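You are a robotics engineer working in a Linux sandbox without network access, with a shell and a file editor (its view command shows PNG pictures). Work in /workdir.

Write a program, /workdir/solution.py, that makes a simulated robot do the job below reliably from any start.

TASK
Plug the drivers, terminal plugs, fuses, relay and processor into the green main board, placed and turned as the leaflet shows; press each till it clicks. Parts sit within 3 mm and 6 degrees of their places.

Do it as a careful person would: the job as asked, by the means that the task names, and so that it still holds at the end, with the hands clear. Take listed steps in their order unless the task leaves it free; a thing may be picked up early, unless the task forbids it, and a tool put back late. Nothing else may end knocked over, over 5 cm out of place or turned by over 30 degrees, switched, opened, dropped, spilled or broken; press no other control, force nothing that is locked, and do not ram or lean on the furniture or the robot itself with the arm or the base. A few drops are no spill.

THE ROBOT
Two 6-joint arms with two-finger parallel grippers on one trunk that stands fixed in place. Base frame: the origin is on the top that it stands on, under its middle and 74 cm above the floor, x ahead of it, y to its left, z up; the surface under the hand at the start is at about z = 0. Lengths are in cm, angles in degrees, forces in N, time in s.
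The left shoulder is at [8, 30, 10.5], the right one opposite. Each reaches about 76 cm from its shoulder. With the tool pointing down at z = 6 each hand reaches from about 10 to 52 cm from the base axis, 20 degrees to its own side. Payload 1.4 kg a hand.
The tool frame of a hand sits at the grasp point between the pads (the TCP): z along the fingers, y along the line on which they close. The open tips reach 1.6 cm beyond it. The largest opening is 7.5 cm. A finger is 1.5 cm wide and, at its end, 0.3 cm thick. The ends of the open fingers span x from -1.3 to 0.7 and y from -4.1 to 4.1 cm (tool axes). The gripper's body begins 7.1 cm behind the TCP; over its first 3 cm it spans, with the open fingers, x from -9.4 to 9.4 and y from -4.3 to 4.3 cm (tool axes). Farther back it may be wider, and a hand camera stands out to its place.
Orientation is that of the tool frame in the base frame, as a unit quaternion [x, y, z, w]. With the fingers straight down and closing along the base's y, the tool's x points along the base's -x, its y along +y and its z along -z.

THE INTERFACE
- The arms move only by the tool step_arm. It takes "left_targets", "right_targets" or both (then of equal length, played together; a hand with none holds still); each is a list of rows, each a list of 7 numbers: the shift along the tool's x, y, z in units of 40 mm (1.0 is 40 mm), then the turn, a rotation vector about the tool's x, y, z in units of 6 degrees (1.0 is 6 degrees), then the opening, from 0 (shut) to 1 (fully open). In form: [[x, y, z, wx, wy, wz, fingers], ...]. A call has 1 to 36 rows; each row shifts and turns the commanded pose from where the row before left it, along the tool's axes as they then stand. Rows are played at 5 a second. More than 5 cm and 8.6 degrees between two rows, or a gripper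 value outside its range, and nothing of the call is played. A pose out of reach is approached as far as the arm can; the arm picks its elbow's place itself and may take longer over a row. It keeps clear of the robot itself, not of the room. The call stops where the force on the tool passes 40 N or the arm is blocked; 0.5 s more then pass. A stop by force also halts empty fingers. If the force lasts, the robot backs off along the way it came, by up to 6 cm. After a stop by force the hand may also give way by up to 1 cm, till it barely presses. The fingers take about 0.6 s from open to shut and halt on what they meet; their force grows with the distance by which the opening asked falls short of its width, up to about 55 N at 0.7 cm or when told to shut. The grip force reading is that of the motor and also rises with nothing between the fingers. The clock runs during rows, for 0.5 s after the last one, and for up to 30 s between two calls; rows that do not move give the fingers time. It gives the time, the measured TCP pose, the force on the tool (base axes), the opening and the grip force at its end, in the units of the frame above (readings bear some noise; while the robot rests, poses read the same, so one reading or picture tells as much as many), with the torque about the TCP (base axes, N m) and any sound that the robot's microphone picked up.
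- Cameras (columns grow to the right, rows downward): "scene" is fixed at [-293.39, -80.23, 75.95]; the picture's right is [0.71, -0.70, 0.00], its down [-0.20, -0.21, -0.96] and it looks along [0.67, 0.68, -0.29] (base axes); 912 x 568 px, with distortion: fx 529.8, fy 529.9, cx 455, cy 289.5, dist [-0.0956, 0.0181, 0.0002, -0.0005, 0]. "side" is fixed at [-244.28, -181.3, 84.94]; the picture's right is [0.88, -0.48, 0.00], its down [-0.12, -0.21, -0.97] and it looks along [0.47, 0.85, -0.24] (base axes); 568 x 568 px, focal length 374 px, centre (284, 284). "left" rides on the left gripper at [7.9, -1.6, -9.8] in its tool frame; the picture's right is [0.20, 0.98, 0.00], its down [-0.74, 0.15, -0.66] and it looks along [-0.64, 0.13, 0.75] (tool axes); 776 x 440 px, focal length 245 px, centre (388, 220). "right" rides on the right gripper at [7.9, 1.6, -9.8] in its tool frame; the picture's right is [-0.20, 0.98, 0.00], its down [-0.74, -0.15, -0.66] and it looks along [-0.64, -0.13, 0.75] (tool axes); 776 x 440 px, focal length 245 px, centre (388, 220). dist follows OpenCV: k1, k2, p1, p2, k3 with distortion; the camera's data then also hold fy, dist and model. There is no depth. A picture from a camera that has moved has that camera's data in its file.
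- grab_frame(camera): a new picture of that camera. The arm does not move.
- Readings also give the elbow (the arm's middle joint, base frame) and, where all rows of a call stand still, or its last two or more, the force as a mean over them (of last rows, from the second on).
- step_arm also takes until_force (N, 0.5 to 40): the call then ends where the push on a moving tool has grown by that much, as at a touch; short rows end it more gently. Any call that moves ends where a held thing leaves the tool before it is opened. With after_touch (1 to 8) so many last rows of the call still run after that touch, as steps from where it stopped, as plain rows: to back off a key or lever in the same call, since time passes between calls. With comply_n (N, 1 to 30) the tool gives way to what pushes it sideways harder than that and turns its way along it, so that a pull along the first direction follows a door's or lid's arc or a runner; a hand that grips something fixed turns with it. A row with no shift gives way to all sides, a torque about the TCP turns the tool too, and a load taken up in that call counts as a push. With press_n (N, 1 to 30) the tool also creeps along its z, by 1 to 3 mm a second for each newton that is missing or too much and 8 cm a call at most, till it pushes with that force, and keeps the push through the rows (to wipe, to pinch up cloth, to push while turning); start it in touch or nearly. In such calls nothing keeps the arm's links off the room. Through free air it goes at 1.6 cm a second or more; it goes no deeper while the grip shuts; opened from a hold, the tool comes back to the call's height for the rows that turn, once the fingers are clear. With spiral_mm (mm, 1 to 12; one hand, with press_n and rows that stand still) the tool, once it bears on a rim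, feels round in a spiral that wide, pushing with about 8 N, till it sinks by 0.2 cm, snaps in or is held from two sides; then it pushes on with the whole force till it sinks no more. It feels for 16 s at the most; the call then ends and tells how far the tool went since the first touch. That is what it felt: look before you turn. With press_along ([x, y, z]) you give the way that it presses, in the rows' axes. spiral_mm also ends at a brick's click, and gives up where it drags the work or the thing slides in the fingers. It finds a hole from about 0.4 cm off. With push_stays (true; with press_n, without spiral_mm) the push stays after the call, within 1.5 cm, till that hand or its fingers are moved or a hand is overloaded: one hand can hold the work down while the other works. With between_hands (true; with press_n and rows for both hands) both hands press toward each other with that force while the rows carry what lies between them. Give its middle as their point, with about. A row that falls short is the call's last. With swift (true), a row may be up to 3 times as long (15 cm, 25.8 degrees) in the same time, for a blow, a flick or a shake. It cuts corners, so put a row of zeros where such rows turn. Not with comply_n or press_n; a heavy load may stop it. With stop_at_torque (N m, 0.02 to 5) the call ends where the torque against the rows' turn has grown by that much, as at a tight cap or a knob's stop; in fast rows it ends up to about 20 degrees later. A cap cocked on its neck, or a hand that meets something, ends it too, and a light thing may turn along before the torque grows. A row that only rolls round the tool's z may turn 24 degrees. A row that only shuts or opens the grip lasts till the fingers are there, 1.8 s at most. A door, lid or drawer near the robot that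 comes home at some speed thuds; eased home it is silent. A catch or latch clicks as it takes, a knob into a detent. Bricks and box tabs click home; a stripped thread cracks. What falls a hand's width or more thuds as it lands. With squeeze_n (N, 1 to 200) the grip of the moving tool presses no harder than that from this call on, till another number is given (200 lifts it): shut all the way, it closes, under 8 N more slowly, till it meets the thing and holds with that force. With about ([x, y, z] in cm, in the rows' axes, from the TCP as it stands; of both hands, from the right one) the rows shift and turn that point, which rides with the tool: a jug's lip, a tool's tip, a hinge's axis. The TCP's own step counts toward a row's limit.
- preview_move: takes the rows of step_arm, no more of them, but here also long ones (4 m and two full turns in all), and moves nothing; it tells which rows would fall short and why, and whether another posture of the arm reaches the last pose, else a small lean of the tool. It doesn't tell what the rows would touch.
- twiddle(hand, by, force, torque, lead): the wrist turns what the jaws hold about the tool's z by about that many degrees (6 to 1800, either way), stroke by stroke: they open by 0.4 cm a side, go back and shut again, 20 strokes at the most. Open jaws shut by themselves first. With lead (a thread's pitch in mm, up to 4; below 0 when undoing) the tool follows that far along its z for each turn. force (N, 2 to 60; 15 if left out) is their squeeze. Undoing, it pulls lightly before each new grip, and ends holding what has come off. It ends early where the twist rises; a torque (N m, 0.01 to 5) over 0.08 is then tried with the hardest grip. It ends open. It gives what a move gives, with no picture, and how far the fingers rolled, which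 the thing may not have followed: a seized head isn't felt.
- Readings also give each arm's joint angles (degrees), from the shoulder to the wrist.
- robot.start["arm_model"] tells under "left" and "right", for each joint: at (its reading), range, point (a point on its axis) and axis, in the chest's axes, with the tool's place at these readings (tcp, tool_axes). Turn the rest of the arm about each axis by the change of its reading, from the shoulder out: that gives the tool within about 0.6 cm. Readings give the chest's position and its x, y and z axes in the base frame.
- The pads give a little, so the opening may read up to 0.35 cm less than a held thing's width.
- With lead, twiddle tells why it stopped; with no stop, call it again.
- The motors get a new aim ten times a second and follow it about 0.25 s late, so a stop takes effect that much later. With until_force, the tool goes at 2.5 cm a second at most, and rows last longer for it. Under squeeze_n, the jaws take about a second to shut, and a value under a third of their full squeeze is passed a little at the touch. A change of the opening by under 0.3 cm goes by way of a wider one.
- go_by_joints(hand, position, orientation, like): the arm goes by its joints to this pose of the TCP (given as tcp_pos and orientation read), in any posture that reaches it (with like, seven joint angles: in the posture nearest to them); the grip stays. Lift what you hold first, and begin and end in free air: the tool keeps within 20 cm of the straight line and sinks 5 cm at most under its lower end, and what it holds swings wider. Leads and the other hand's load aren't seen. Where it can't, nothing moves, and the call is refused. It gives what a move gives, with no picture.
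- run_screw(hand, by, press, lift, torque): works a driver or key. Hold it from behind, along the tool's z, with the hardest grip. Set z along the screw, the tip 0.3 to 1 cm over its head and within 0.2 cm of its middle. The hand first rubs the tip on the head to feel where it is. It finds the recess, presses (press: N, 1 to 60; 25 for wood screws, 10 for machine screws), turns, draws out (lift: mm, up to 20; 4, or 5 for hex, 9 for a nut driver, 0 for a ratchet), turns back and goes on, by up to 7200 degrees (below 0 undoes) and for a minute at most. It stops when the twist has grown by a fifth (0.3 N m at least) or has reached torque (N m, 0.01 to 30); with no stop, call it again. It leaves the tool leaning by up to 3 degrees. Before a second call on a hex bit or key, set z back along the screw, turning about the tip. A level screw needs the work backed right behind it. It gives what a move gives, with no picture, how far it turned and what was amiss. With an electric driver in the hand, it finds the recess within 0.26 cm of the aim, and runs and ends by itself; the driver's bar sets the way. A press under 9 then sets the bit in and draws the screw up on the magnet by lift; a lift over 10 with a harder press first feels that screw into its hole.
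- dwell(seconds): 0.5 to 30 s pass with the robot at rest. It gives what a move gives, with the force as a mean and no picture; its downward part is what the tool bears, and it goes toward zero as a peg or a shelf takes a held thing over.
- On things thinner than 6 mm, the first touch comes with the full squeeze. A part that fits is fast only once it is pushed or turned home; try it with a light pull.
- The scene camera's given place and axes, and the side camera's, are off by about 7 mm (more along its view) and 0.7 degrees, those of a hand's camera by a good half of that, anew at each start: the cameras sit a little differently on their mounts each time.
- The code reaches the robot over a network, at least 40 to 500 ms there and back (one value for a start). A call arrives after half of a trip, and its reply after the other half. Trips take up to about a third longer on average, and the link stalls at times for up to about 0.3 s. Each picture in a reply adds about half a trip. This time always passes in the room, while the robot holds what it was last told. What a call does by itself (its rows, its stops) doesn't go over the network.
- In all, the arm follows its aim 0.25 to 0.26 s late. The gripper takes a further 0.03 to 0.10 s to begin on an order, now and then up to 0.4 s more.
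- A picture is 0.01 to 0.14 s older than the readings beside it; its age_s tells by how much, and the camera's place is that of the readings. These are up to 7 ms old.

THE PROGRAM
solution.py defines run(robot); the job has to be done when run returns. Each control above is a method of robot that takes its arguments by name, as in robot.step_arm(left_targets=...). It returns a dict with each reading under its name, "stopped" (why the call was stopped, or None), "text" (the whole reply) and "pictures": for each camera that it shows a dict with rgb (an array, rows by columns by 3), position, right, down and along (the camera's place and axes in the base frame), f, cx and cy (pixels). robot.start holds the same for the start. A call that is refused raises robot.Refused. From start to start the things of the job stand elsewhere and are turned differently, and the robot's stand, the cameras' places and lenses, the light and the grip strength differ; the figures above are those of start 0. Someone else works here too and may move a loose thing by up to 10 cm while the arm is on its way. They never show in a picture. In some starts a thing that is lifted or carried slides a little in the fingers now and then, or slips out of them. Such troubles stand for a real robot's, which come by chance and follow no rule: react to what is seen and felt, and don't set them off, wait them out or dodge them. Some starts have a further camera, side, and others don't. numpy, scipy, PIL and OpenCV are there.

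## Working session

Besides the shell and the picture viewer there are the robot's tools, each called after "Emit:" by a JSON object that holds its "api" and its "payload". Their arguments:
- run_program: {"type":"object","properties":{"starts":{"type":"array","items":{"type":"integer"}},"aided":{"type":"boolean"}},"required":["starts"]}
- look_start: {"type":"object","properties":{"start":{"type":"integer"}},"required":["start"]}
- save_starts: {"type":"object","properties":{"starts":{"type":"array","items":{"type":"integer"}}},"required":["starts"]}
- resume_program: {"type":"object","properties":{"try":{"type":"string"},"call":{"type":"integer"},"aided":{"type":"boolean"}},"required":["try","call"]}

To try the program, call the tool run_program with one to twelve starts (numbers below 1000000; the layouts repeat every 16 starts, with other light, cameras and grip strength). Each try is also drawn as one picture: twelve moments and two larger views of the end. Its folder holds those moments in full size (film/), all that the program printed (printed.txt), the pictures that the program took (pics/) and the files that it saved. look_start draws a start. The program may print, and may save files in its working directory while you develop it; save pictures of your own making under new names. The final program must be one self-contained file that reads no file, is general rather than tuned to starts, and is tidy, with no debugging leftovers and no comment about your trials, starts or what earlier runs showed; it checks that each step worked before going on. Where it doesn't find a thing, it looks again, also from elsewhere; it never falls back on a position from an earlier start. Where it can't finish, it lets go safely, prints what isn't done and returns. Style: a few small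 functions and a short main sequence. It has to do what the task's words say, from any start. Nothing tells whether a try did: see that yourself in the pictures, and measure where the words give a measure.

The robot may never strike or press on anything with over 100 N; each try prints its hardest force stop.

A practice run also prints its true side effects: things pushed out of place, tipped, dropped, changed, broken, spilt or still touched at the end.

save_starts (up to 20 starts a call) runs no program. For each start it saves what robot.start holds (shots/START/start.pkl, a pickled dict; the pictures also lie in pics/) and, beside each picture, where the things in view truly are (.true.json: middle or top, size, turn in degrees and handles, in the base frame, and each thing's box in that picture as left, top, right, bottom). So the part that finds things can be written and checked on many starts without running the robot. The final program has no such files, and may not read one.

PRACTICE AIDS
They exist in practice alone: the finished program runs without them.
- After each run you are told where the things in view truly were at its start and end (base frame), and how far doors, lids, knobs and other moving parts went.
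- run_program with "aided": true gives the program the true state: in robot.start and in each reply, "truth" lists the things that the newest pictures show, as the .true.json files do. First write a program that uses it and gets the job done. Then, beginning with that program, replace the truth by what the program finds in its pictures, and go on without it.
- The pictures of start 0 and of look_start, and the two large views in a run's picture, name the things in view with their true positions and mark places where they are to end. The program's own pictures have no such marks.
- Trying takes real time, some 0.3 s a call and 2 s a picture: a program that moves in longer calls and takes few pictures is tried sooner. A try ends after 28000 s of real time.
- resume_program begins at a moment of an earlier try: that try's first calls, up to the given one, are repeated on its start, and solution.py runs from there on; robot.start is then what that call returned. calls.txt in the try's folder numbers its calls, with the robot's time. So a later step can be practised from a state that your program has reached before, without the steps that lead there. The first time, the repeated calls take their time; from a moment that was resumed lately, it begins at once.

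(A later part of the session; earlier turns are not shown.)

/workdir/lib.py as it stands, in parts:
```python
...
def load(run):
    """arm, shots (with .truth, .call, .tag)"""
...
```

Emit:
{"api": "run_program", "payload": {"starts": [0,1,2,5,6,7,10,11,12,13,14,15], "aided": true}}

```text
start 0: the program ran to its end; ended at 3139 s after 985 calls; force stops 0; side effects: controller fuse high is still touched; picture: runs/027_start0/film.png
truly, at the start (base frame, cm): green main board middle [39.7, 21.1, 1.4], turned 133.0 degrees; motor driver middle [43.5, 45.5, 1.2], turned -7.0 degrees; motor driver middle [54.9, 29.8, 1.2], turned -103.0 degrees; motor driver middle [45.9, 34.3, 1.2], turned -149.0 degrees; motor driver middle [75.9, 38.9, 1.2], turned -29.0 degrees; motor driver middle [73.5, 32.0, 1.2], turned 137.0 degrees; motor driver middle [71.1, 40.8, 1.1], turned 171.0 degrees; terminal plug middle [16.5, -5.5, 1.3], turned 104.0 degrees; terminal plug middle [60.2, 14.3, 0.7], turned -49.0 degrees; plug-in fuse middle [55.5, 11.6, 0.4], turned 167.0 degrees; plug-in fuse middle [66.2, 35.2, 1.8], turned -55.0 degrees; power relay middle [15.8, 10.0, 2.6], turned 153.0 degrees; processor module middle [12.0, 14.4, 1.0], turned -156.0 degrees; drive unit parts board middle [59.2, 39.1, 1.0], turned -135.0 degrees; drive unit parts board middle [23.1, 3.0, 1.0], turned -135.0 degrees; drive unit leaflet middle [62.1, -2.1, 13.3], turned -133.0 degrees
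truly, at the end (base frame, cm): green main board middle [39.7, 21.1, 1.4], turned 133.0 degrees; motor driver middle [46.8, 12.7, 3.2], turned -47.0 degrees; motor driver middle [43.9, 16.0, 3.2], turned -47.0 degrees; motor driver middle [40.9, 19.2, 3.2], turned -48.0 degrees; motor driver middle [37.9, 22.4, 3.2], turned 133.0 degrees; motor driver middle [34.9, 25.6, 3.2], turned 134.0 degrees; motor driver middle [31.9, 28.8, 3.2], turned -47.0 degrees; terminal plug middle [30.9, 22.0, 3.2], turned 133.0 degrees; terminal plug middle [33.9, 18.7, 3.2], turned 133.0 degrees; terminal plug middle [28.0, 25.2, 3.2], turned 133.0 degrees; terminal plug middle [36.9, 15.5, 3.2], turned 133.0 degrees; terminal plug middle [42.9, 9.1, 3.2], turned 132.0 degrees; terminal plug middle [39.9, 12.3, 3.2], turned 133.0 degrees; plug-in fuse middle [31.6, 43.6, 1.1], turned -136.0 degrees; power relay middle [15.8, 10.0, 2.6], turned 153.0 degrees; processor module middle [12.0, 14.4, 1.0], turned -156.0 degrees
truly, parts that move: brown mailer left outer wall turns from 90 (shut) to 0 (open) degrees: -0 at the start, -0 to -0 on the way, -0 at the end; brown mailer front wall turns from 90 (shut) to 0 (open) degrees: 0 at the start, 0 to 0 on the way, 0 at the end; brown mailer left inner wall turns from 90 (shut) to 0 (open) degrees: 0 at the start, 0 to 0 on the way, 0 at the end; brown mailer left lid wing turns from 90 (shut) to 0 (open) degrees: 0 at the start, 0 to 0 on the way, 0 at the end; brown mailer lid turns from 90 (shut) to 0 (open) degrees: -0 at the start, -0 to -0 on the way, -0 at the end
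TimeoutError: dev limit
real 4501 s, cpu 815 s

start 1: the program ran to its end; ended at 1942 s after 585 calls; force stops 0; side effects: none; picture: runs/027_start1/film.png
truly, at the start (base frame, cm): green main board middle [38.1, 23.1, 1.4], turned -138.0 degrees; motor driver middle [65.5, 46.3, 1.2], turned 133.0 degrees; motor driver middle [55.8, 44.3, 2.1], turned 74.0 degrees; motor driver middle [60.0, 54.7, 1.2], turned 166.0 degrees; motor driver middle [40.7, 45.5, 1.2], turned -129.0 degrees; motor driver middle [35.6, 40.1, 1.2], turned 134.0 degrees; motor driver middle [51.1, 53.2, 1.2], turned 14.0 degrees; terminal plug middle [10.5, 2.8, 1.3], turned 105.0 degrees; terminal plug middle [46.6, 8.0, 1.3], turned -44.0 degrees; terminal plug middle [37.3, -2.9, 1.3], turned -157.0 degrees; terminal plug middle [18.3, 21.8, 1.3], turned 97.0 degrees; terminal plug middle [32.6, -7.8, 1.3], turned 93.0 degrees; terminal plug middle [11.2, 11.7, 1.3], turned -148.0 degrees; plug-in fuse middle [64.4, 25.7, 1.1], turned 177.0 degrees; plug-in fuse middle [60.1, 24.7, 0.4], turned -31.0 degrees; power relay middle [40.1, 5.9, 1.6], turned -81.0 degrees
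truly, at the end (base frame, cm): green main board middle [38.1, 23.1, 1.4], turned -138.0 degrees; motor driver middle [36.7, 21.4, 3.2], turned 42.0 degrees; motor driver middle [43.2, 27.3, 3.2], turned 42.0 degrees; motor driver middle [30.2, 15.5, 3.2], turned -139.0 degrees; motor driver middle [46.5, 30.2, 3.2], turned -139.0 degrees; motor driver middle [40.0, 24.3, 3.2], turned 42.0 degrees; motor driver middle [33.5, 18.4, 3.2], turned 42.0 degrees; terminal plug middle [33.8, 11.4, 3.2], turned -138.0 degrees; terminal plug middle [40.3, 17.4, 3.2], turned -138.0 degrees; terminal plug middle [43.6, 20.3, 3.2], turned -138.0 degrees; terminal plug middle [50.1, 26.2, 3.2], turned -138.0 degrees; terminal plug middle [37.1, 14.4, 3.2], turned -138.0 degrees; terminal plug middle [46.8, 23.3, 3.2], turned -138.0 degrees; plug-in fuse middle [42.8, 33.9, 3.4], turned 42.0 degrees; plug-in fuse middle [38.9, 30.3, 3.4], turned -138.0 degrees; power relay middle [34.3, 26.2, 3.6], turned -138.0 degrees
16 of 16 parts are plugged in.
real 2955 s, cpu 369 s

start 2: the program did not end by itself; ended at 43 s after 21 calls; force stops 0; side effects: none; picture: runs/027_start2/film.png
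truly, at the start (base frame, cm): green main board middle [41.0, 21.5, 1.4], turned -136.0 degrees; motor driver middle [50.9, 13.6, 1.2], turned 143.0 degrees; motor driver middle [64.5, 19.1, 1.2], turned 67.0 degrees; motor driver middle [73.9, 29.6, 1.2], turned 25.0 degrees; motor driver middle [51.9, 48.3, 2.2], turned 155.0 degrees; motor driver middle [39.2, 43.1, 1.2], turned 113.0 degrees; terminal plug middle [45.5, 0.4, 1.3], turned -145.0 degrees; terminal plug middle [49.1, 2.8, 1.3], turned -20.0 degrees; terminal plug middle [34.6, 39.7, 1.3], turned -110.0 degrees; plug-in fuse middle [70.9, 40.3, 0.4], turned -32.0 degrees; plug-in fuse middle [58.3, 19.1, 0.4], turned -20.0 degrees; processor module middle [29.2, 33.9, 1.0], turned 100.0 degrees; drive unit parts board middle [59.2, 38.2, 1.0], turned -134.0 degrees; drive unit parts board middle [28.0, -2.0, 1.0], turned -134.0 degrees; drive unit leaflet middle [60.4, -4.1, 13.3], turned -136.0 degrees
truly, at the end (base frame, cm): green main board middle [41.0, 21.5, 1.4], turned -136.0 degrees; motor driver middle [50.9, 13.6, 1.2], turned 143.0 degrees; motor driver middle [64.5, 19.1, 1.2], turned 67.0 degrees; motor driver middle [73.9, 29.6, 1.2], turned 25.0 degrees; terminal plug middle [45.5, 0.4, 1.3], turned -145.0 degrees; terminal plug middle [49.1, 2.8, 1.3], turned -20.0 degrees; terminal plug middle [12.2, 15.1, 1.3], turned -163.0 degrees; terminal plug middle [27.9, -0.2, 2.3], turned 136.0 degrees; plug-in fuse middle [58.3, 19.1, 0.4], turned -20.0 degrees; processor module middle [29.2, 33.9, 1.0], turned 100.0 degrees; drive unit parts board middle [59.2, 38.2, 1.0], turned -134.0 degrees; drive unit parts board middle [28.0, -2.0, 1.0], turned -134.0 degrees; drive unit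 leaflet middle [60.4, -4.1, 13.3], turned -136.0 degrees; brown mailer left outer wall middle [37.7, 21.0, -33.8], turned to -0.0 degrees (shut 90.0, open 0.0); brown mailer left inner wall middle [32.9, 25.7, -33.8], turned to 0.0 degrees (shut 90.0, open 0.0); brown mailer back wall middle [52.6, 18.4, -33.8], turned to -0.0 degrees (shut 90.0, open 0.0)
truly, parts that move: brown mailer left inner wall turns from 90 (shut) to 0 (open) degrees: 0 at the start, 0 to 0 on the way, 0 at the end; brown mailer left outer wall turns from 90 (shut) to 0 (open) degrees: -0 at the start, -0 to -0 on the way, -0 at the end; brown mailer back wall turns from 90 (shut) to 0 (open) degrees: -0 at the start, -0 to -0 on the way, -0 at the end

start 5: the simulator could not run this start; take another

start 6: the program ran to its end; ended at 3136 s after 999 calls; force stops 0; side effects: none; picture: runs/027_start6/film.png
truly, at the start (base frame, cm): green main board middle [25.7, -31.0, 1.4], turned -90.0 degrees; motor driver middle [42.8, -30.7, 1.2], turned 78.0 degrees; motor driver middle [11.5, -17.1, 1.2], turned -126.0 degrees; motor driver middle [19.7, -7.3, 2.1], turned 160.0 degrees; motor driver middle [36.0, -3.5, 2.1], turned -138.0 degrees; motor driver middle [37.4, -14.6, 1.3], turned -1.0 degrees; motor driver middle [44.5, -6.6, 1.2], turned 143.0 degrees; terminal plug middle [44.8, -63.3, 1.3], turned -62.0 degrees; terminal plug middle [39.6, -63.1, 2.3], turned -33.0 degrees; terminal plug middle [38.3, -44.9, 1.3], turned -118.0 degrees; terminal plug middle [46.0, -51.4, 0.7], turned 92.0 degrees; terminal plug middle [11.3, -43.6, 1.3], turned 135.0 degrees; terminal plug middle [38.5, -33.4, 1.3], turned -68.0 degrees; plug-in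 fuse middle [43.6, -18.6, 0.4], turned -143.0 degrees; plug-in fuse middle [13.0, 1.7, 0.4], turned -87.0 degrees; power relay middle [23.2, -47.5, 2.0], turned 78.0 degrees
truly, at the end (base frame, cm): green main board middle [25.7, -31.0, 1.4], turned -90.0 degrees; motor driver middle [26.1, -24.4, 3.2], turned -90.0 degrees; motor driver middle [26.1, -20.0, 3.2], turned -90.0 degrees; motor driver middle [26.1, -42.0, 3.2], turned 90.0 degrees; motor driver middle [26.1, -33.2, 3.2], turned -90.0 degrees; motor driver middle [26.1, -37.6, 3.2], turned 90.0 degrees; motor driver middle [26.1, -28.8, 3.2], turned -90.0 degrees; terminal plug middle [31.5, -37.6, 3.2], turned -90.0 degrees; terminal plug middle [31.5, -33.2, 3.2], turned -90.0 degrees; terminal plug middle [31.5, -24.4, 3.2], turned -90.0 degrees; terminal plug middle [31.5, -42.0, 3.2], turned -90.0 degrees; terminal plug middle [31.5, -28.8, 3.2], turned -90.0 degrees; terminal plug middle [31.5, -20.0, 3.2], turned -90.0 degrees; plug-in fuse middle [20.9, -20.2, 3.4], turned 90.0 degrees; plug-in fuse middle [20.9, -25.6, 3.4], turned 90.0 degrees; power relay middle [20.9, -31.8, 3.6], turned -90.0 degrees
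16 of 16 parts are plugged in.
real 4284 s, cpu 555 s

start 7: the program ran to its end; ended at 1967 s after 627 calls; force stops 3, the hardest at 40 N; side effects: none; picture: runs/027_start7/film.png
truly, at the start (base frame, cm): green main board middle [29.2, 30.2, 1.4], turned 137.0 degrees; motor driver middle [72.3, 28.4, 1.2], turned 3.0 degrees; motor driver middle [51.7, 48.6, 2.2], turned -168.0 degrees; motor driver middle [66.3, 32.3, 2.2], turned -149.0 degrees; motor driver middle [55.2, 19.2, 1.2], turned -169.0 degrees; motor driver middle [44.1, 40.4, 1.2], turned 73.0 degrees; motor driver middle [49.9, 33.5, 1.2], turned -127.0 degrees; terminal plug middle [41.7, 1.0, 1.3], turned 29.0 degrees; terminal plug middle [35.0, -2.8, 2.3], turned -166.0 degrees; terminal plug middle [30.1, -1.5, 2.3], turned -47.0 degrees; terminal plug middle [42.5, -3.3, 1.3], turned -147.0 degrees; terminal plug middle [13.2, -2.1, 1.3], turned 91.0 degrees; plug-in fuse middle [66.1, 25.8, 0.9], turned 171.0 degrees; plug-in fuse middle [71.2, 48.6, 0.4], turned 148.0 degrees; power relay middle [11.7, 14.2, 1.6], turned 110.0 degrees; processor module middle [44.6, 8.6, 1.0], turned -150.0 degrees
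truly, at the end (base frame, cm): green main board middle [29.2, 30.2, 1.4], turned 137.0 degrees; motor driver middle [27.3, 31.3, 3.2], turned 138.0 degrees; motor driver middle [37.0, 22.4, 3.2], turned -43.0 degrees; motor driver middle [20.8, 37.3, 3.2], turned 137.0 degrees; motor driver middle [33.8, 25.4, 3.2], turned 138.0 degrees; motor driver middle [30.5, 28.4, 3.2], turned -43.0 degrees; motor driver middle [24.0, 34.3, 3.2], turned 137.0 degrees; terminal plug middle [33.3, 18.5, 3.2], turned 137.0 degrees; terminal plug middle [26.8, 24.4, 3.2], turned 138.0 degrees; terminal plug middle [23.6, 27.4, 3.2], turned 138.0 degrees; terminal plug middle [20.4, 30.3, 3.2], turned 137.0 degrees; terminal plug middle [17.1, 33.3, 3.2], turned 138.0 degrees; terminal plug middle [30.1, 21.4, 3.2], turned 137.0 degrees; plug-in fuse middle [40.4, 26.4, 3.5], turned 137.0 degrees; plug-in fuse middle [36.4, 30.1, 3.4], turned 137.0 degrees; power relay middle [31.8, 34.2, 3.6], turned 138.0 degrees
16 of 16 parts are plugged in.
real 3108 s, cpu 428 s

start 10: the program ran to its end; ended at 3259 s after 937 calls; force stops 0; side effects: none; picture: runs/027_start10/film.png
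truly, at the start (base frame, cm): green main board middle [32.6, 28.3, 1.4], turned -52.0 degrees; motor driver middle [48.9, 15.3, 1.2], turned 156.0 degrees; motor driver middle [71.9, 27.8, 1.2], turned 118.0 degrees; motor driver middle [54.7, 56.0, 1.2], turned 90.0 degrees; motor driver middle [53.1, 40.2, 2.2], turned -75.0 degrees; motor driver middle [50.6, 30.3, 1.1], turned -19.0 degrees; motor driver middle [49.1, 52.6, 1.2], turned 118.0 degrees; terminal plug middle [15.9, 9.7, 2.3], turned -32.0 degrees; terminal plug middle [30.1, 9.1, 1.3], turned -146.0 degrees; terminal plug middle [55.1, 13.4, 1.3], turned 128.0 degrees; terminal plug middle [11.7, -3.1, 1.3], turned -70.0 degrees; terminal plug middle [41.4, -1.6, 1.3], turned 1.0 degrees; terminal plug middle [47.2, 9.0, 1.3], turned 108.0 degrees; plug-in fuse middle [75.5, 30.2, 0.4], turned 16.0 degrees; plug-in fuse middle [63.4, 30.9, 1.4], turned 89.0 degrees; power relay middle [26.3, -4.1, 2.6], turned -1.0 degrees
truly, at the end (base frame, cm): green main board middle [32.6, 28.3, 1.4], turned -52.0 degrees; motor driver middle [26.2, 37.2, 3.2], turned -52.0 degrees; motor driver middle [39.8, 19.9, 3.2], turned 128.0 degrees; motor driver middle [28.9, 33.7, 3.2], turned -51.0 degrees; motor driver middle [31.6, 30.2, 3.2], turned -52.0 degrees; terminal plug middle [33.1, 37.0, 3.3], turned -53.0 degrees; terminal plug middle [30.4, 40.5, 3.2], turned -51.0 degrees; terminal plug middle [35.8, 33.6, 3.2], turned -52.0 degrees; plug-in fuse middle [78.4, 32.2, 0.4], turned -17.0 degrees; plug-in fuse middle [25.5, 29.6, 3.4], turned 128.0 degrees; processor module middle [34.3, 18.4, 3.0], turned -52.0 degrees; drive unit parts board middle [56.2, 37.3, 1.0], turned -137.0 degrees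; drive unit leaflet middle [72.1, 6.8, 13.3], turned -137.0 degrees; drive unit parts board middle [23.9, 1.3, 1.0], turned -135.0 degrees
TimeoutError: dev limit
real 4501 s, cpu 890 s

start 11: the program ran to its end; ended at 3144 s after 1401 calls; force stops 0; side effects: controller driver3 is still touched; picture: runs/027_start11/film.png
truly, at the start (base frame, cm): green main board middle [25.5, -39.1, 1.4], turned 64.0 degrees; motor driver middle [16.5, -27.9, 1.2], turned -67.0 degrees; motor driver middle [30.7, -4.2, 1.2], turned -165.0 degrees; motor driver middle [33.6, -13.8, 1.2], turned 97.0 degrees; motor driver middle [10.4, 0.8, 1.2], turned 120.0 degrees; terminal plug middle [51.8, -22.7, 1.3], turned -12.0 degrees; terminal plug middle [62.5, -47.5, 2.3], turned 62.0 degrees; terminal plug middle [58.7, -60.3, 0.7], turned 38.0 degrees; terminal plug middle [47.7, -58.9, 2.3], turned 170.0 degrees; terminal plug middle [47.9, -17.7, 1.3], turned 17.0 degrees; terminal plug middle [45.0, -23.9, 1.3], turned 8.0 degrees; plug-in fuse middle [36.3, -2.9, 0.4], turned -25.0 degrees; power relay middle [60.3, -32.2, 1.4], turned 151.0 degrees; processor module middle [65.1, -54.5, 1.0], turned 41.0 degrees; drive unit parts board middle [53.3, -48.1, 1.0], turned -39.0 degrees; drive unit parts board middle [17.5, -11.5, 1.0], turned -45.0 degrees
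truly, at the end (base frame, cm): green main board middle [25.5, -39.1, 1.4], turned 64.0 degrees; motor driver middle [30.7, -4.2, 1.2], turned -165.0 degrees; motor driver middle [33.6, -13.8, 1.2], turned 97.0 degrees; motor driver middle [4.4, -10.6, 14.6], turned 85.0 degrees; motor driver middle [10.4, 0.8, 1.2], turned 120.0 degrees; motor driver middle [15.2, 0.5, 1.2], turned -145.0 degrees; plug-in fuse middle [13.4, -6.4, 1.4], turned 142.0 degrees; plug-in fuse middle [36.3, -2.9, 0.4], turned -25.0 degrees; power relay middle [60.3, -32.2, 1.4], turned 151.0 degrees; processor module middle [65.1, -54.5, 1.0], turned 41.0 degrees; drive unit parts board middle [17.5, -11.5, 1.0], turned -45.0 degrees
TimeoutError: dev limit
real 4500 s, cpu 642 s

start 12: the program ran to its end; ended at 3338 s after 913 calls; force stops 0; side effects: none; picture: runs/027_start12/film.png
truly, at the start (base frame, cm): green main board middle [32.1, -36.4, 1.4], turned 52.0 degrees; motor driver middle [45.3, -14.8, 1.2], turned 123.0 degrees; terminal plug middle [59.5, -27.3, 1.3], turned -32.0 degrees; terminal plug middle [39.9, -58.0, 1.3], turned -32.0 degrees; terminal plug middle [53.2, -22.5, 1.3], turned 134.0 degrees; terminal plug middle [50.1, -19.0, 1.3], turned -5.0 degrees; terminal plug middle [69.8, -50.3, 1.3], turned -134.0 degrees; power relay middle [64.2, -53.9, 1.6], turned -93.0 degrees; processor module middle [43.8, -62.7, 1.0], turned 47.0 degrees; drive unit parts board middle [53.5, -44.5, 1.0], turned -43.0 degrees; drive unit parts board middle [17.5, -11.5, 1.0], turned -45.0 degrees
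truly, at the end (base frame, cm): green main board middle [36.4, -31.0, 1.4], turned 52.0 degrees; motor driver middle [29.4, -39.5, 3.2], turned 52.0 degrees; motor driver middle [37.5, -29.0, 3.2], turned -128.0 degrees; motor driver middle [34.8, -32.5, 3.2], turned 52.0 degrees; motor driver middle [32.1, -36.0, 3.2], turned -128.0 degrees; motor driver middle [40.1, -25.5, 3.2], turned -128.0 degrees; motor driver middle [42.8, -22.0, 3.2], turned 52.0 degrees; terminal plug middle [30.5, -29.2, 3.2], turned 52.0 degrees; terminal plug middle [25.1, -36.2, 3.2], turned 51.0 degrees; terminal plug middle [35.8, -22.2, 3.2], turned 51.0 degrees; terminal plug middle [33.2, -25.7, 3.2], turned 52.0 degrees; terminal plug middle [27.8, -32.7, 3.2], turned 52.0 degrees; terminal plug middle [38.6, -18.7, 3.2], turned 52.0 degrees; plug-in fuse middle [33.6, -42.5, 3.4], turned -128.0 degrees; plug-in fuse middle [36.9, -38.2, 3.4], turned 52.0 degrees; power relay middle [40.7, -33.3, 3.6], turned 53.0 degrees
truly, parts that move: brown mailer left outer wall turns from 90 (shut) to 0 (open) degrees: -0 at the start, -0 to -0 on the way, -0 at the end; brown mailer lid turns from 90 (shut) to 0 (open) degrees: -0 at the start, -0 to -0 on the way, -0 at the end; brown mailer left inner wall turns from 90 (shut) to 0 (open) degrees: 0 at the start, 0 to 0 on the way, 0 at the end
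16 of 16 parts are plugged in.
real 4406 s, cpu 681 s

start 13: the simulator could not run this start; take another

start 14: the program ran to its end; ended at 3008 s after 982 calls; force stops 0; side effects: none; picture: runs/027_start14/film.png
truly, at the start (base frame, cm): green main board middle [36.8, -27.5, 1.4], turned 145.0 degrees; motor driver middle [19.3, -36.7, 1.2], turned 87.0 degrees; terminal plug middle [70.9, -44.6, 1.3], turned -13.0 degrees; terminal plug middle [68.5, -50.0, 1.3], turned -10.0 degrees; terminal plug middle [59.8, -56.4, 1.3], turned -71.0 degrees; terminal plug middle [62.6, -33.2, 1.3], turned -44.0 degrees; plug-in fuse middle [35.5, -3.1, 0.4], turned 39.0 degrees; power relay middle [59.8, -36.6, 2.6], turned 37.0 degrees; processor module middle [32.1, -49.6, 1.0], turned -95.0 degrees; drive unit parts board middle [53.5, -47.6, 1.0], turned -45.0 degrees; drive unit parts board middle [17.5, -11.5, 1.0], turned -45.0 degrees; drive unit leaflet middle [58.8, -7.0, 13.3], turned -45.0 degrees
truly, at the end (base frame, cm): green main board middle [36.8, -27.6, 1.4], turned 144.0 degrees; plug-in fuse middle [36.4, -3.9, 0.4], turned 21.0 degrees; power relay middle [59.2, -43.8, 2.5], turned 93.0 degrees; processor module middle [32.1, -49.6, 1.0], turned -95.0 degrees
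truly, parts that move: brown mailer left inner wall turns from 90 (shut) to 0 (open) degrees: 0 at the start, 0 to 0 on the way, 0 at the end; brown mailer left lid wing turns from 90 (shut) to 0 (open) degrees: 0 at the start, 0 to 0 on the way, 0 at the end
Not done: the yellow fuse for socket 13; the arm fell short
Not done: the orange fuse for socket 14; the arm fell short
Not done: the relay for socket 15; the arm fell short
Not done: the processor for socket 16; the arm fell short
12 of 16 parts are plugged in.
<run_path>.Setback: the arm fell short
real 4240 s, cpu 679 s

start 15: the simulator could not run this start; take another
```

```bash
cd /workdir && ./sm.py 027; ls runs/027_start2 runs/027_start5 2>&1| head -20; cat runs/027_start2/printed.txt; tail -3 runs/027_start2/log.txt; tail -3 runs/027_start2/calls.txt
```

```text
== 027_start0 14 sockets t 3130.4 TimeoutError: dev limit
  1plu@1 RRPIc | 5plu@143 (149:no-longer)PaIc | 9red@302 DDDDDDDDDDDDDDDDDPaiaaiaLPIc | 11blu@557 P(569:something-way)P(581:something-way)PiIc | 12blu@620 PLPia(661:turned-fingers)LPaIccc | 14ora@746 R(773:no-longer)PLPLPLPLPLPLPLPLPLP(963:main-board)LPa
== 027_start1 16 sockets t 1883.1   bad [16] 
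  1plu@1 RRPIc | 3plu@94 PaIc | 8red@222 Pa(237:turned-fingers)LPaIc | 12blu@369 PaIccc(400:not-sit)P{pop}Ic | 13yel@427 PLPaaIc | 16pro@538 PLPaIc
== 027_start2 1 sockets t 0.0 
  1plu@1 
== 027_start5 1 sockets t 0.0 
  1plu@1 
== 027_start6 17 sockets t 3088.1   bad [16] 
  1plu@1 RRPIc | 6plu@163 P(174:fingers-hold)PLPLPIc | 7red@242 P(259:main-board)Ic | 10blu@324 PiiLPIc | 11blu@392 (398:no-longer)PIc | 13yel@455 PLPLPLPLPLPaaLPLPLPLPLPLPL | 15rel@771 d(775:fingers-cannot)d(779:fingers-cannot)d(783:fingers-cannot)R(810:no-longer)PLPIc | 16pro@853 PaIc | 17yel@877 P(896:arm-fell).LP(959:arm-fell)LPIcc
== 027_start7 16 sockets t 1923.1   bad [16] 
  1plu@1 RRPIc | 2plu@61 PaIc | 5plu@136 PaIc | 9red@254 PaiiLPIc | 12blu@380 PaIc | 13yel@408 (414:no-longer)PLPa(452:turned-fingers)Ic | 14ora@466 (476:stopped-row).DD(507:stopped-row)DDPLPaIc | 16pro@596 PaIc
== 027_start10 17 sockets t 3258.4 TimeoutError: dev limit
  1plu@1 RRPIc | 9red@275 (282:no-longer).P(317:fingers-hold)(332:no-longer)DP(360:something-way)DDPaaLPIc | 13yel@524 d(529:fingers-cannot)d(534:fingers-cannot)d(539:fingers-cannot)d(543:fingers-cannot)d(549:fingers-cannot)d(554:fingers-cannot)d(558:fingers-cannot)DDd(581:fingers-cannot)d(587:fingers-cannot)d(592:fingers-cannot)d(598:fingers-cann | 17yel@805 d(809:fingers-cannot)d(813:fingers-cannot)d(818:fingers-cannot)d(823:fingers-cannot)d(827:fingers-cannot)d(832:fingers-cannot)d(836:fingers-cannot)d(840:fingers-cannot)d(846:fingers-cannot)d(850:fingers-cannot)d(855:fingers-cannot
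== 027_start11 29 sockets t 3143.1 TimeoutError: dev limit
  1plu@1 RRPaIc | 2plu@63 Pa(78:turned-fingers)LPIc | 3plu@111 Paa(127:turned-fingers)LPIc | 5plu@183 PLP(215:arm-fell).LPLPIc | 7red@302 P(314:arm-fell)...................... | 8red@358 (360:arm-fell)....................... | 9red@406 (408:arm-fell)....................... | 10blu@454 (456:arm-fell)....................... | 11blu@502 (504:arm-fell)....................... | 12blu@550 (552:arm-fell)....................... | 13yel@598 (600:arm-fell)....................... | 14ora@646 (648:arm-fell)....................... | 15rel@694 (696:arm-fell)....................... | 16pro@742 (744:arm-fell)....................... | 17red@790 (792:arm-fell)....................... | 18red@838 (840:arm-fell)....................... | 19red@886 (888:arm-fell)....................... | 20blu@934 (936:arm-fell)....................... | 21blu@982 (984:arm-fell)....................... | 22blu@1030 (1032:arm-fell)....................... | 23yel@1078 (1080:arm-fell)....................... | 24ora@1126 (1128:arm-fell)....................... | 25rel@1174 (1176:arm-fell)....................... | 26pro@1222 (1224:arm-fell)....................... | 27red@1270 (1272:arm-fell)....................... | 28red@1318 (1320:arm-fell)....................... | 29red@1366 (1368:arm-fell)................
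== 027_start12 17 sockets t 3291.2   bad [] 
  1plu@1 RRPaIc | 7red@249 Pa(267:main-board)Ic | 8red@281 PaIc | 9red@305 (310:arm-fell)...D(338:arm-fell)D(345:arm-fell)D(352:arm-fell)D(359:arm-fell)D(366:arm-fell)D(373:arm-fell)D(380:arm-fell)D(388:arm-fell)D(395:arm-fell)D(402:arm-fell)D(409:arm-fell)D(416:arm-fell)D(423:arm-fell)D(430:arm-fell)D(4 | 16pro@697 PaIc | 17red@727 (732:arm-fell)....D(767:arm-fell)D(774:arm-fell)D(781:arm-fell)D(788:arm-fell)D(795:arm-fell)D(810:arm-fell)Pa(830:arm-fell)L(846:no-longer).PLPIc
== 027_start13 1 sockets t 0.0 
  1plu@1 RR
== 027_start14 24 sockets t 3002.4 
  1plu@1 RRPLPIc | 12blu@408 PLPaIcc | 13yel@451 PW(469:caught-its)P(489:main-board){pop, pop}(501:main-board)LURPW(551:caught-its)PW(569:caught-its)P(600:main-board)LU(630:main-board)Pa(641:turned-fingers)LPaLP(679:main-board)LU(693:arm-fell)U(700:arm-fell)U(707:arm-fell)U(714: | 14ora@716 (717:arm-fell)....................... | 15rel@740 (741:arm-fell)....................... | 16pro@764 (765:arm-fell)....................... | 17yel@788 (789:arm-fell)....................... | 18ora@812 (813:arm-fell)....................... | 19rel@836 (837:arm-fell)....................... | 20pro@860 (861:arm-fell)....................... | 21yel@884 (885:arm-fell)....................... | 22ora@908 (909:arm-fell)....................... | 23rel@932 (933:arm-fell)....................... | 24pro@956 (957:arm-fell).......................
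== 027_start15 1 sockets t 0.0 
  1plu@1 RR
runs/027_start2:
calls.txt
film
film.png
log.txt
pics
printed.txt
solution.py

runs/027_start5:
log.txt
pics
printed.txt
solution.py
[17] calibrate [1.48 1.08 1.18 1.07 0.76 0.62 0.68] [  24.  -33.  158.   -2.  110. -111.]
[19] calibrate [1.72 1.11 1.19 0.75 0.81 0.96 1.07 1.68] [  42.   15.  101.   63.  129. -108.]
[21] calibrate [1.5  1.1  1.22 0.94 0.98 1.14 1.71 1.39 1.16] [   7.   -1.  118.   44.   84. -111.]
19 39.6 s grab_frame
20 43.1 s step_arm
21 43.2 s grab_frame
```

```bash
cd /workdir && cat lg.py; ./lg.py 027_11 302 322; python3 - <<'E'
import pickle
for s in (1,6,7,12):
    st,R=pickle.load(open(f'runs/027_start{s}/rec.pkl','rb'))
    for n,k,r in R[-4:]:
        for t in r.get('truth') or []:
            if 'processor' in t['name'] or 'main' in t['name']: print(s,t['name'],t['centre'],t['yaw'],t.get('tilt'))
E
```

```text
#!/usr/bin/env python3
"""lg.py RUN [from [to]] [+regex | -regex]: compact log"""
import sys,re
a=sys.argv[2:];N=[int(x) for x in a if x.isdigit()]+[0,10**9][sum(x.isdigit() for x in a):];inc=[x[1:] for x in a if x[0]=='+'];exc=[x[1:] for x in a if x[0]=='-']
last=None
L=open(f'/workdir/runs/{sys.argv[1].replace("_","_start") if "start" not in sys.argv[1] else sys.argv[1]}/log.txt').read().splitlines()
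for i,l in enumerate(L):
    m=re.match(r'\[(\d+)\] (.*)',l)
    if not m: 
        if N[0]<=n<=N[1] and 'Error' in l: print(l)
        continue
    n,t=int(m[1]),m[2].replace('checkpoint','CP')
    if not N[0]<=n<=N[1] or (inc and not any(re.search(x,t) for x in inc)) or any(re.search(x,t) for x in exc): continue
    t=re.sub(r'np.float\d+\(([^)]*)\)',r'\1',t);t=re.sub(r'(\.\d\d)\d+',r'\1',t);t=re.sub(r'(\d\d)\.\d*',r'\1',t);t=re.sub(r'\b0\.(\d)',r'.\1',t);t=re.sub(r'\.(?=[ \]])','',t);t=re.sub(r' +',' ',t).replace('[ ','[').replace(' ]',']').replace('-0 ','0 ').replace('checkpoint','CP')
    print(('' if n==last else f'{n} ')+t[:170]);last=n
302 check [(.88, .07), (.52, -.01)] [.02 -.04 0 .42 .16 .56] d [-.09 .03 -.01] tilt 0/0 dyaw 0
CP 302 t=1121 ('red driver', -11, .4)
grip 30 12 [5 114 7.46 -2.76 -.21 .32 .88] tilt 24 [25 3 134 67 97 -5]
grip 1.41 .8 [1 12 0 0 .3 0 1.1] tilt 12 [123 -5 134 55 102 -60]
grip 18 1.4 [2 -105 0 0 0 0 1.1] tilt 15 [48 18 105 43 100 33]
306 upset 0
upset 0
stock red driver .29 [2 -11 1.4] True red driver at [2.09 -10 1.23] r 19 up [-.01 -.02 1] yaw 94 sh .70 cv .64 | d [-.15 -.2 .03] tilt 1/0 dyaw 0
stock relay .09 [8.5 -8.5 1.4] False relay at [11 -7.71 -.9] r 23 up [-.75 .06 .66] yaw 60 sh .33 cv .06 | d [-47 24 -2.3] tilt 49/90 dyaw -91
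stock relay .07 [4.5 -11 1.4] False relay at [6.73 -12 .6] r 17 up [.16 -.98 -.07] yaw -110 sh .25 cv -.16 | d [-53 18 -.8] tilt 94/90 dyaw 99
grip 1.59 1.1 [1 21 0 0 .15 0 1.1] tilt 21 [128 1 131 58 109 -53]
308 last look [.11 -.09 0 -.03 .07 .2] red driver at [2.2 -11 1.23] r 19 up [0 0 1] yaw 94 sh .82 cv .61 | d [-.05 -.29 .03] tilt 0/0 dyaw 1
310 at grip [0 -.05 .04 .07 -.05 .14]
313 hold [-.04 .03 -.02] moved .05 share .86 width 1.98 tilt 0/0 dyaw 0
CP 313 t=1185 ('red driver', -11, .4)
seat [334 .49] True [-44 22 103 75 100 -17]
314 SAYS right hand out of reach, approached as far as the arm can: row 4 (row 4: the arm would meet the robot's body; short by 2.2 cm and 8.0 degrees)
SETBACK the arm fell short
CP 314 t=1189 ('red driver', -11, .4)
315 seat [334 .49] True [-44 22 103 75 100 -17]
316 SAYS right hand out of reach, approached as far as the arm can: row 1 (row 1: the arm would meet the robot's body; short by 2.0 cm and 3.0 degrees)
SETBACK the arm fell short
CP 316 t=1192 ('red driver', -11, .4)
317 seat [334 .49] True [-44 22 103 75 100 -17]
318 SAYS right hand out of reach, approached as far as the arm can: row 1 (row 1: the arm would meet the robot's body; short by 3.1 cm and 6.0 degrees)
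SETBACK the arm fell short
CP 318 t=1194 ('red driver', -11, .4)
319 seat [334 .49] True [-44 22 103 75 100 -17]
320 SAYS right hand out of reach, approached as far as the arm can: row 1 (row 1: the arm would meet the robot's body; short by 3.7 cm and 6.0 degrees)
SETBACK the arm fell short
CP 320 t=1197 ('red driver', -11, .4)
321 seat [334 .49] True [-44 22 103 75 100 -17]
322 SAYS right hand out of reach, approached as far as the arm can: row 1 (row 1: the arm would meet the robot's body; short by 3.2 cm and 4.0 degrees)
SETBACK the arm fell short
CP 322 t=1200 ('red driver', -11, .4)
1 green main board [38.1, 23.1, 1.4] -138.0 0
1 green main board [38.1, 23.1, 1.4] -138.0 0
1 green main board [38.1, 23.1, 1.4] -138.0 0
1 green main board [38.1, 23.1, 1.4] -138.0 0
6 green main board [25.7, -31.0, 1.4] -90.0 0
6 green main board [25.7, -31.0, 1.4] -90.0 0
6 green main board [25.7, -31.0, 1.4] -90.0 0
6 green main board [25.7, -31.0, 1.4] -90.0 0
7 green main board [29.2, 30.2, 1.4] 137.0 0
7 green main board [29.2, 30.2, 1.4] 137.0 0
7 green main board [29.2, 30.2, 1.4] 137.0 0
7 green main board [29.2, 30.2, 1.4] 137.0 0
12 green main board [36.4, -31.0, 1.4] 52.0 0
12 processor module [45.6, -27.0, 3.0] 52.0 2
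12 green main board [36.4, -31.0, 1.4] 52.0 0
12 green main board [36.4, -31.0, 1.4] 52.0 0
12 green main board [36.4, -31.0, 1.4] 52.0 0
```

```bash
cd /workdir && ./lg.py 027_12 305 346 -stock -upset; ./lg.py 027_12 727 860 +SAYS +drag +SETB +grip | cut -c1-175; grep -n "trunk\|idle arm" src/s2_models.py
```

```text
305 check [(.35, -.0)] [.04 0 0 .02 -.53 -.57] d [-.08 .05 -.08] tilt 0/0 dyaw 0
CP 305 t=1136 ('red driver', 2.2, .4)
grip 21 18 [1 27 0 0 -.15 0 1.1] tilt 27 [10 -3 141 67 99 -15]
309 grip 19 16 [3 27 0 0 -.15 0 1.1] tilt 27 [11 -3 141 66 99 -16]
310 SAYS right hand out of reach, approached as far as the arm can: row 10 (row 10: the arm would meet the robot's body; short by 1.3 cm and .0 degrees)
SETBACK the arm fell short
CP 310 t=1166 ('red driver', 2.2, .4)
grip 46 21 [3 33 0 0 .15 0 1.1] tilt 33 [12 4 140 67 100 -14]
316 grip 46 22 [3 33 0 0 .15 0 1.1] tilt 33 [12 4 140 67 100 -14]
317 SAYS right hand out of reach, approached as far as the arm can: row 10 (row 10: the arm would meet the robot's body; short by .6 cm and 7.0 degrees)
SETBACK the arm fell short
CP 317 t=1200 ('red driver', 2.2, .4)
grip 21 20 [2 25 4.51 .41 -.2 -.55 .39] tilt 25 [-42 -3 140 66 88 18]
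323 grip 21 21 [2 15 4.94 -1.6 -.02 -.56 .43] tilt 16 [-38 -14 144 64 90 21]
324 SAYS right hand out of reach, approached as far as the arm can: row 9 (row 9: the arm would meet the robot's body; short by 1.2 cm and .0 degrees)
SETBACK the arm fell short
CP 324 t=1226 ('red driver', 2.2, .4)
grip 47 22 [3 38 2.99 -2.4 -.13 -.16 1] tilt 38 [16 10 137 68 102 -12]
330 grip 45 20 [3 38 2.33 -2.87 -.19 -.44 1.06] tilt 38 [16 10 137 68 101 -13]
331 SAYS right hand out of reach, approached as far as the arm can: row 7 (row 7: the arm would meet the robot's body; short by .4 cm and .0 degrees)
SETBACK the arm fell short
CP 331 t=1270 ('red driver', 2.2, .4)
grip 118 27 [2 26 2.46 .45 -.25 -.39 .42] tilt 26 [-44 -2 140 66 87 16]
337 grip 119 28 [2 28 2.55 -2.05 -.26 -.41 .4] tilt 28 [-44 0 139 67 86 14]
drag 26 on top 1 [-50 9 136 76 93 66] [.97 -.26 0]
338 SAYS right hand out of reach, approached as far as the arm can: row 13 (row 13: the arm would meet the robot's body; short by .8 cm and 3.0 degrees)
SETBACK the arm fell short
CP 338 t=1304 ('red driver', 2.2, .4)
grip 121 29 [2 27 2.25 -2.17 -.31 -.42 .37] tilt 27 [-44 -2 140 67 86 14]
344 grip 119 27 [2 27 2.46 -.19 -.13 -.33 .39] tilt 28 [-44 -1 140 66 86 16]
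drag 26 on top 1 [14 8 137 77 90 -77] [.97 -.26 0]
345 SAYS right hand out of reach, approached as far as the arm can: row 8 (row 8: the arm would meet the robot's body; short by .8 cm and 7.0 degrees)
SETBACK the arm fell short
CP 345 t=1341 ('red driver', 2.2, .4)
grip 119 27 [2 27 .76 -1.4 -.19 -.53 .43] tilt 27 [-45 -1 140 66 85 13]
727 grip 17 16 [0 -3 0 0 -.15 0 .6] tilt 28 [-46 1 138 67 85 9]
731 grip 16 15 [0 -3 0 0 -.15 0 1.1] tilt 39 [-47 14 134 69 85 9]
732 SAYS right hand out of reach, approached as far as the arm can: row 9 (row 9: the arm would meet the robot's body; short by 1.2 cm and .0 degrees)
SETBACK the arm fell short
grip 24 21 [0 -27 0 0 -.15 0 .6] tilt 15 [-42 -15 144 64 88 16]
738 grip 23 20 [0 -27 0 0 -.15 0 .6] tilt 15 [-42 -14 144 64 88 16]
739 SAYS right hand out of reach, approached as far as the arm can: row 11 (row 11: the arm would meet the robot's body; short by .5 cm and 6.0 degrees)
SETBACK the arm fell short
grip 25 22 [0 -27 0 0 -.15 0 .6] tilt 15 [-42 -14 144 64 88 16]
745 grip 23 19 [0 -25 4.55 -2.8 .25 -.55 .99] tilt 17 [-38 -9 142 63 91 16]
746 SAYS right hand out of reach, approached as far as the arm can: row 9 (row 9: the arm would meet the robot's body; short by .5 cm and .0 degrees)
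SETBACK the arm fell short
grip 23 22 [1 -9.27 .06 -1.44 -.35 .21 .91] tilt 43 [-42 6 136 76 72 -79]
752 grip 21 19 [3 -9.97 -1.16 .36 -.33 .77 .83] tilt 42 [-46 5 136 79 94 99]
753 SAYS right hand out of reach, approached as far as the arm can: row 19 (row 19: the arm would meet the robot's body; short by 1.2 cm and 4.0 degrees)
SETBACK the arm fell short
grip 19 17 [1 -9.69 .15 1.28 -.24 .01 .81] tilt 43 [-42 6 135 75 71 -76]
759 grip 19 17 [1 -9.46 -.16 -.76 -.21 -.16 .85] tilt 43 [-41 7 135 75 71 -77]
760 SAYS right hand out of reach, approached as far as the arm can: row 11 (row 11: the arm would meet the robot's body; short by .5 cm and 2.0 degrees)
SETBACK the arm fell short
grip 119 25 [0 -35 4.93 .16 .33 -.71 1.01] tilt 8.84 [-34 -20 146 61 94 24]
766 grip 120 29 [0 -7.96 4.99 -.04 .08 -.44 1.01] tilt 34 [-42 11 134 68 88 13]
drag 22 on top 1 [10 5 137 77 91 -75] [.97 -.26 0]
767 SAYS right hand out of reach, approached as far as the arm can: row 9 (row 9: the arm would meet the robot's body; short by .4 cm and 5.0 degrees)
SETBACK the arm fell short
grip 119 26 [3 -16 -.8 -1.48 -.34 -.02 .77] tilt 44 [-42 8 134 80 98 101]
773 grip 121 30 [0 -7.17 5.41 .38 .07 -.36 .92] tilt 35 [-42 12 134 68 88 14]
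drag 22 on top 1 [10 5 136 77 91 -75] [.97 -.26 0]
774 SAYS right hand out of reach, approached as far as the arm can: row 15 (row 15: the arm would meet the robot's body; short by 1.1 cm and 4.0 degrees)
SETBACK the arm fell short
grip 121 30 [0 -8.01 5.69 .3 .04 -.53 .92] tilt 34 [-42 11 134 68 88 14]
780 grip 118 26 [3 -17 -1.82 -1.37 -.45 .64 .83] tilt 43 [-39 7 134 80 97 103]
drag 29 on top 1 [-51 11 134 76 92 57] [.97 -.26 0]
781 SAYS right hand out of reach, approached as far as the arm can: row 12 (row 12: the arm would meet the robot's body; short by 1.9 cm and 6.0 degrees)
SETBACK the arm fell short
grip 121 28 [3 -17 -1.78 -3.08 -.43 .6 .79] tilt 43 [-39 7 134 80 97 101]
787 grip 124 32 [0 -6.15 4.97 .12 .07 -.16 .92] tilt 36 [-42 12 134 68 87 13]
drag 33 on top 1 [-29 2 135 82 76 -106] [.97 -.26 0]
788 SAYS right hand out of reach, approached as far as the arm can: row 10 (row 10: the arm would meet the robot's body; short by 1.7 cm and .0 degrees)
SETBACK the arm fell short
grip 124 29 [0 -35 5.5 1.07 .34 -.65 .98] tilt 9.17 [-34 -20 146 61 94 25]
794 grip 123 28 [0 -35 4.98 -.37 .25 -.53 .85] tilt 8.8 [-34 -20 146 61 94 24]
drag 34 on top 1 [-6 6 134 83 112 102] [.97 -.26 0]
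795 SAYS right hand out of reach, approached as far as the arm can: row 11 (row 11: the arm would meet the robot's body; short by 1.4 cm and 1.0 degrees)
SETBACK the arm fell short
grip 124 32 [0 -5.92 5.17 .63 .1 -.25 .92] tilt 36 [-42 13 134 68 88 14]
801 grip 125 34 [0 -8.41 5.06 -.54 .08 -.28 .93] tilt 34 [-42 10 135 68 88 13]
drag 38 on top 1 [8 -9 141 70 113 41] [.87 -.5 0]
805 grip 28 23 [0 -36 .93 3.26 -.24 .03 1.16] tilt 6.36 [-38 -20 144 61 91 24]
809 grip 47 23 [0 -91 6.43 5.83 .23 -.22 .85] tilt 6.62 [-34 -23 146 59 98 30]
810 SAYS right hand out of reach, approached as far as the arm can: row 11 (row 11: the arm would meet the robot's body; short by .6 cm and 8.0 degrees)
SETBACK the arm fell short
grip 49 23 [0 -94 5.89 6.53 .24 -.24 .95] tilt 6.03 [-33 -27 147 59 98 31]
816 grip 48 23 [2 -92 7.11 7.02 .5 -.11 .82] tilt 7.16 [-33 -24 147 59 98 32]
820 at grip [0 .03 -.02 -.14 .19 .13]
830 SAYS right hand out of reach, approached as far as the arm can: row 1 (row 1: the arm can't take that pose from this posture; short by .0 cm and 3.0 degrees)
SETBACK the arm fell short
841 grip 3.0 2.48 [0 21 0 0 0 0 1.1] tilt 21 [43 36 77 71 70 -109]
grip 32 .1 [2 -90 0 0 .75 0 1.1] tilt .0 [73 17 108 52 91 102]
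846 SETBACK the part is no longer where it was
852 grip 32 .1 [2 -90 0 0 .75 0 1.1] tilt .0 [73 17 108 52 91 102]
856 grip 32 .1 [0 -87 0 0 .75 0 1.1] tilt 6.5 [70 16 110 49 84 102]
858 SETBACK the part is no longer where it was
98:    'leaflet': leaflet(), 'idle arm': box('slate', 14, 0, 44, 16, 0, 45),
100:    'trunk': box('slate', 0, 0, 8, 8, 0, 16) + box('slate', 0, 0, 11, 11, 0, 1) + box('slate', 5, 30, 11, 22, 0, 1) + box('slate', 5, -30, 11, 22, 0, 1),
```

```bash
cd /workdir && ./lg.py 027_14 451 720 -stock -upset -^grip -CP -^at -seat| cut -c1-150
```

```text
451 check [(.67, .22)] [0 .01 .09 -1.29 -1.63 -.76] d [-.04 -.12 -.08] tilt 0/4 dyaw 1
457 last look [-.03 -.12 -.01 .01 .21 .55] yellow fuse at [19 -13 2.74] r 21 up [.02 .03 1] yaw 91 sh .87 cv .55 | d [-.21 -.15 .04] tilt 2/0 dyaw 1
460 trays .96 2035 1990
462 trays .25 1988 2098
464 prised [1.99 -.41 1.27 -1.79 38 1.68] [-2.5, -1.9, 12] 1.14
466 trays -.04 2533 2186
469 SETBACK the part is caught in its tray
475 last look [-.04 -.14 0 -.18 .23 .52] yellow fuse at [19 -12 3.05] r 22 up [-.36 .01 .93] yaw 88 sh .88 cv .55 | d [-.23 -.28 .35] tilt 21/20 dyaw 
478 trays .47 1790 1906
480 hold [.08 -.01 .04] moved .09 share .92 width .76 tilt 21/19 dyaw -0
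483 hold [.01 .02 .01] moved .03 share .54 width .76 tilt 3/4 dyaw -1
489 SETBACK the main board has moved
492 hold [-.38 -.05 -.31] moved .49 share .49 width .77 tilt 5/6 dyaw -1
hold slid [-.63 -.02 -.52] .7
493 SAYS heard: pop, pop
501 SETBACK the main board has moved
503 hold [-.26 .05 -.2] moved .33 share .59 width .8 tilt 7/5 dyaw -1
hold slid [-.3 .05 -.21] .64
509 laid yellow fuse at [13 5.97 1.56] r 37 up [-.11 0 .99] yaw 0 sh .00 cv .00 | d [1.65 .19 -2.73] tilt 6/5 dyaw 0
537 leaflet .29 [62 -4.5 0 0 0 -44]
539 last look [-.11 -.08 .02 -.13 -.08 .56] yellow fuse at [12 5.44 3.15] r 36 up [.08 0 1] yaw 0 sh .82 cv .98 | d [.06 -.1 .04] tilt 5/5 dyaw 0
542 trays .96 2938 2917
544 trays -.15 2636 2655
546 prised [1.1 -.55 .12 -.87 29 -.6] [-3.6, -5.4, -3.6] 2.81
548 trays .19 2074 2410
551 SETBACK the part is caught in its tray
557 last look [.04 -.17 -.01 .06 .04 .13] yellow fuse at [12 4.55 3.02] r 35 up [-.41 .01 .91] yaw 0 sh .84 cv 1.03 | d [.14 -.09 .01] tilt 24/24 dyaw
560 trays .63 2556 2398
562 trays .23 2157 2413
564 prised [.65 -.31 .79 -1.09 18 0] [-7.3, -5.1, 2.1] 2.82
566 trays -.03 1814 2216
569 SETBACK the part is caught in its tray
575 last look [.01 -.14 -.03 .28 .04 -1.44] yellow fuse at [12 3.84 2.9] r 34 up [.62 0 .78] yaw -178 sh .84 cv 1.04 | d [.14 -.1 -0] tilt 38/37 dyaw 
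578 trays .48 2528 2477
580 hold [.08 -.01 .02] moved .07 share .73 width 2.8 tilt 37/37 dyaw -0
583 hold [.05 .01 .01] moved .04 share .55 width 2.8 tilt 2/7 dyaw -2
600 SETBACK the main board has moved
602 hold [.03 0 -.01] moved .02 share .75 width 2.8 tilt 69/42 dyaw -64
608 laid yellow fuse at [46 -23 1.41] r 41 up [0 .24 .97] yaw 90 sh .00 cv .00 | d [-11 24 -6.94] tilt 69/37 dyaw -68
630 SETBACK the main board is not in sight
636 last look [-.15 -.01 -.01 .03 .22 -.52] yellow fuse at [47 -22 .9] r 42 up [-.22 .98 -.02] yaw 104 sh .74 cv 1.34 | d [.63 -.8 .1] tilt 91/94 dyaw
641 hold [.04 -.01 .05] moved .07 share .22 width 2.82 tilt 91/94 dyaw 0
hold slid [.47 -.02 .37] .47
hold anew [.9 -.06 -1.03] [.17 -84 .58] .75
SETBACK the part has turned in the fingers
643 hold [.02 .06 -0] moved .06 share .74 width 2.82 tilt 7/94 dyaw 0
647 laid yellow fuse at [43 -11 1.44] r 42 up [0 .11 .99] yaw -150 sh .00 cv .00 | d [1.31 -1.7 1.04] tilt 6/90 dyaw -0
653 last look [-.07 .06 .06 .49 .3 .34] yellow fuse at [43 -10 .46] r 42 up [0 -1 .01] yaw 30 sh .71 cv 1.34 | d [.71 -.92 .06] tilt 89/90 dyaw -0
658 hold [.11 0 .08] moved .14 share .33 width 2.82 tilt 89/90 dyaw -1
hold slid [.58 .05 .48] .45
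hold anew [-1.78 -.01 2.59] [157 .02 86] .41
rest 31 up [0 -1 0] [43 -10] [35 33 85 62 87 -103]
660 hold [-.02 .01 -0] moved .02 share .48 width 2.82 tilt 90/90 dyaw -0
664 laid yellow fuse at [42 -9.28 .38] r 42 up [0 -1 0] yaw 45 sh .00 cv .00 | d [.98 -.88 -.02] tilt 90/90 dyaw 0
670 last look [-.05 .02 -.02 .18 .13 .34] yellow fuse at [42 -9.21 .37] r 42 up [0 1 0] yaw -134 sh .88 cv 1.52 | d [.75 -.81 -.03] tilt 90/90 dyaw 1
675 hold [.08 -.02 .06] moved .11 share .71 width 2.82 tilt 90/90 dyaw -0
677 hold [.01 -.03 -.03] moved .04 share .64 width 2.82 tilt 1/1 dyaw -0
679 SETBACK the main board has moved
rest 294 up [0 1 0] [47 -21] [-11 32 103 42 54 92]
682 hold [-.04 -.03 -0] moved .04 share .63 width 2.82 tilt 120/52 dyaw 16
688 laid yellow fuse at [47 -22 .38] r 42 up [0 1 0] yaw -15 sh .00 cv .00 | d [-65 -7.2 -17] tilt 120/52 dyaw 17
693 SAYS right hand out of reach, approached as far as the arm can: row 20 (row 20: the arm would meet the robot's body; short by .7 cm and 1.0 degree
SETBACK the arm fell short
700 SAYS right hand out of reach, approached as far as the arm can: row 20 (row 20: the arm would meet the robot's body; short by 2.3 cm and 3.0 degre
SETBACK the arm fell short
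707 SAYS right hand out of reach, approached as far as the arm can: row 19 (row 19: the arm would meet the robot's body; short by 1.4 cm and 2.0 degre
SETBACK the arm fell short
714 SAYS right hand out of reach, approached as far as the arm can: row 23 (row 23: the arm would meet the robot's body; short by 2.8 cm and 6.0 degre
SETBACK the arm fell short
715 SAYS right hand out of reach, approached as far as the arm can: row 1 (row 1: the arm would meet the robot's body; short by 2.0 cm and 2.0 degrees
SETBACK the arm fell short
716 SAYS right hand out of reach, approached as far as the arm can: row 1 (row 1: the arm would meet the robot's body; short by 4.1 cm and 4.0 degrees
SETBACK the arm fell short
717 SAYS right hand out of reach, approached as far as the arm can: row 1 (row 1: the arm would meet the robot's body; short by 2.1 cm and 5.0 degrees
SETBACK the arm fell short
718 SAYS right hand out of reach, approached as far as the arm can: row 1 (row 1: the arm would meet the robot's body; short by 2.2 cm and 5.0 degrees
SETBACK the arm fell short
719 SAYS right hand out of reach, approached as far as the arm can: row 1 (row 1: the arm would meet the robot's body; short by 3.0 cm and 7.0 degrees
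SETBACK the arm fell short
720 SAYS right hand out of reach, approached as far as the arm can: row 1 (row 1: the arm would meet the robot's body; short by 3.1 cm and 7.0 degrees
SETBACK the arm fell short
```

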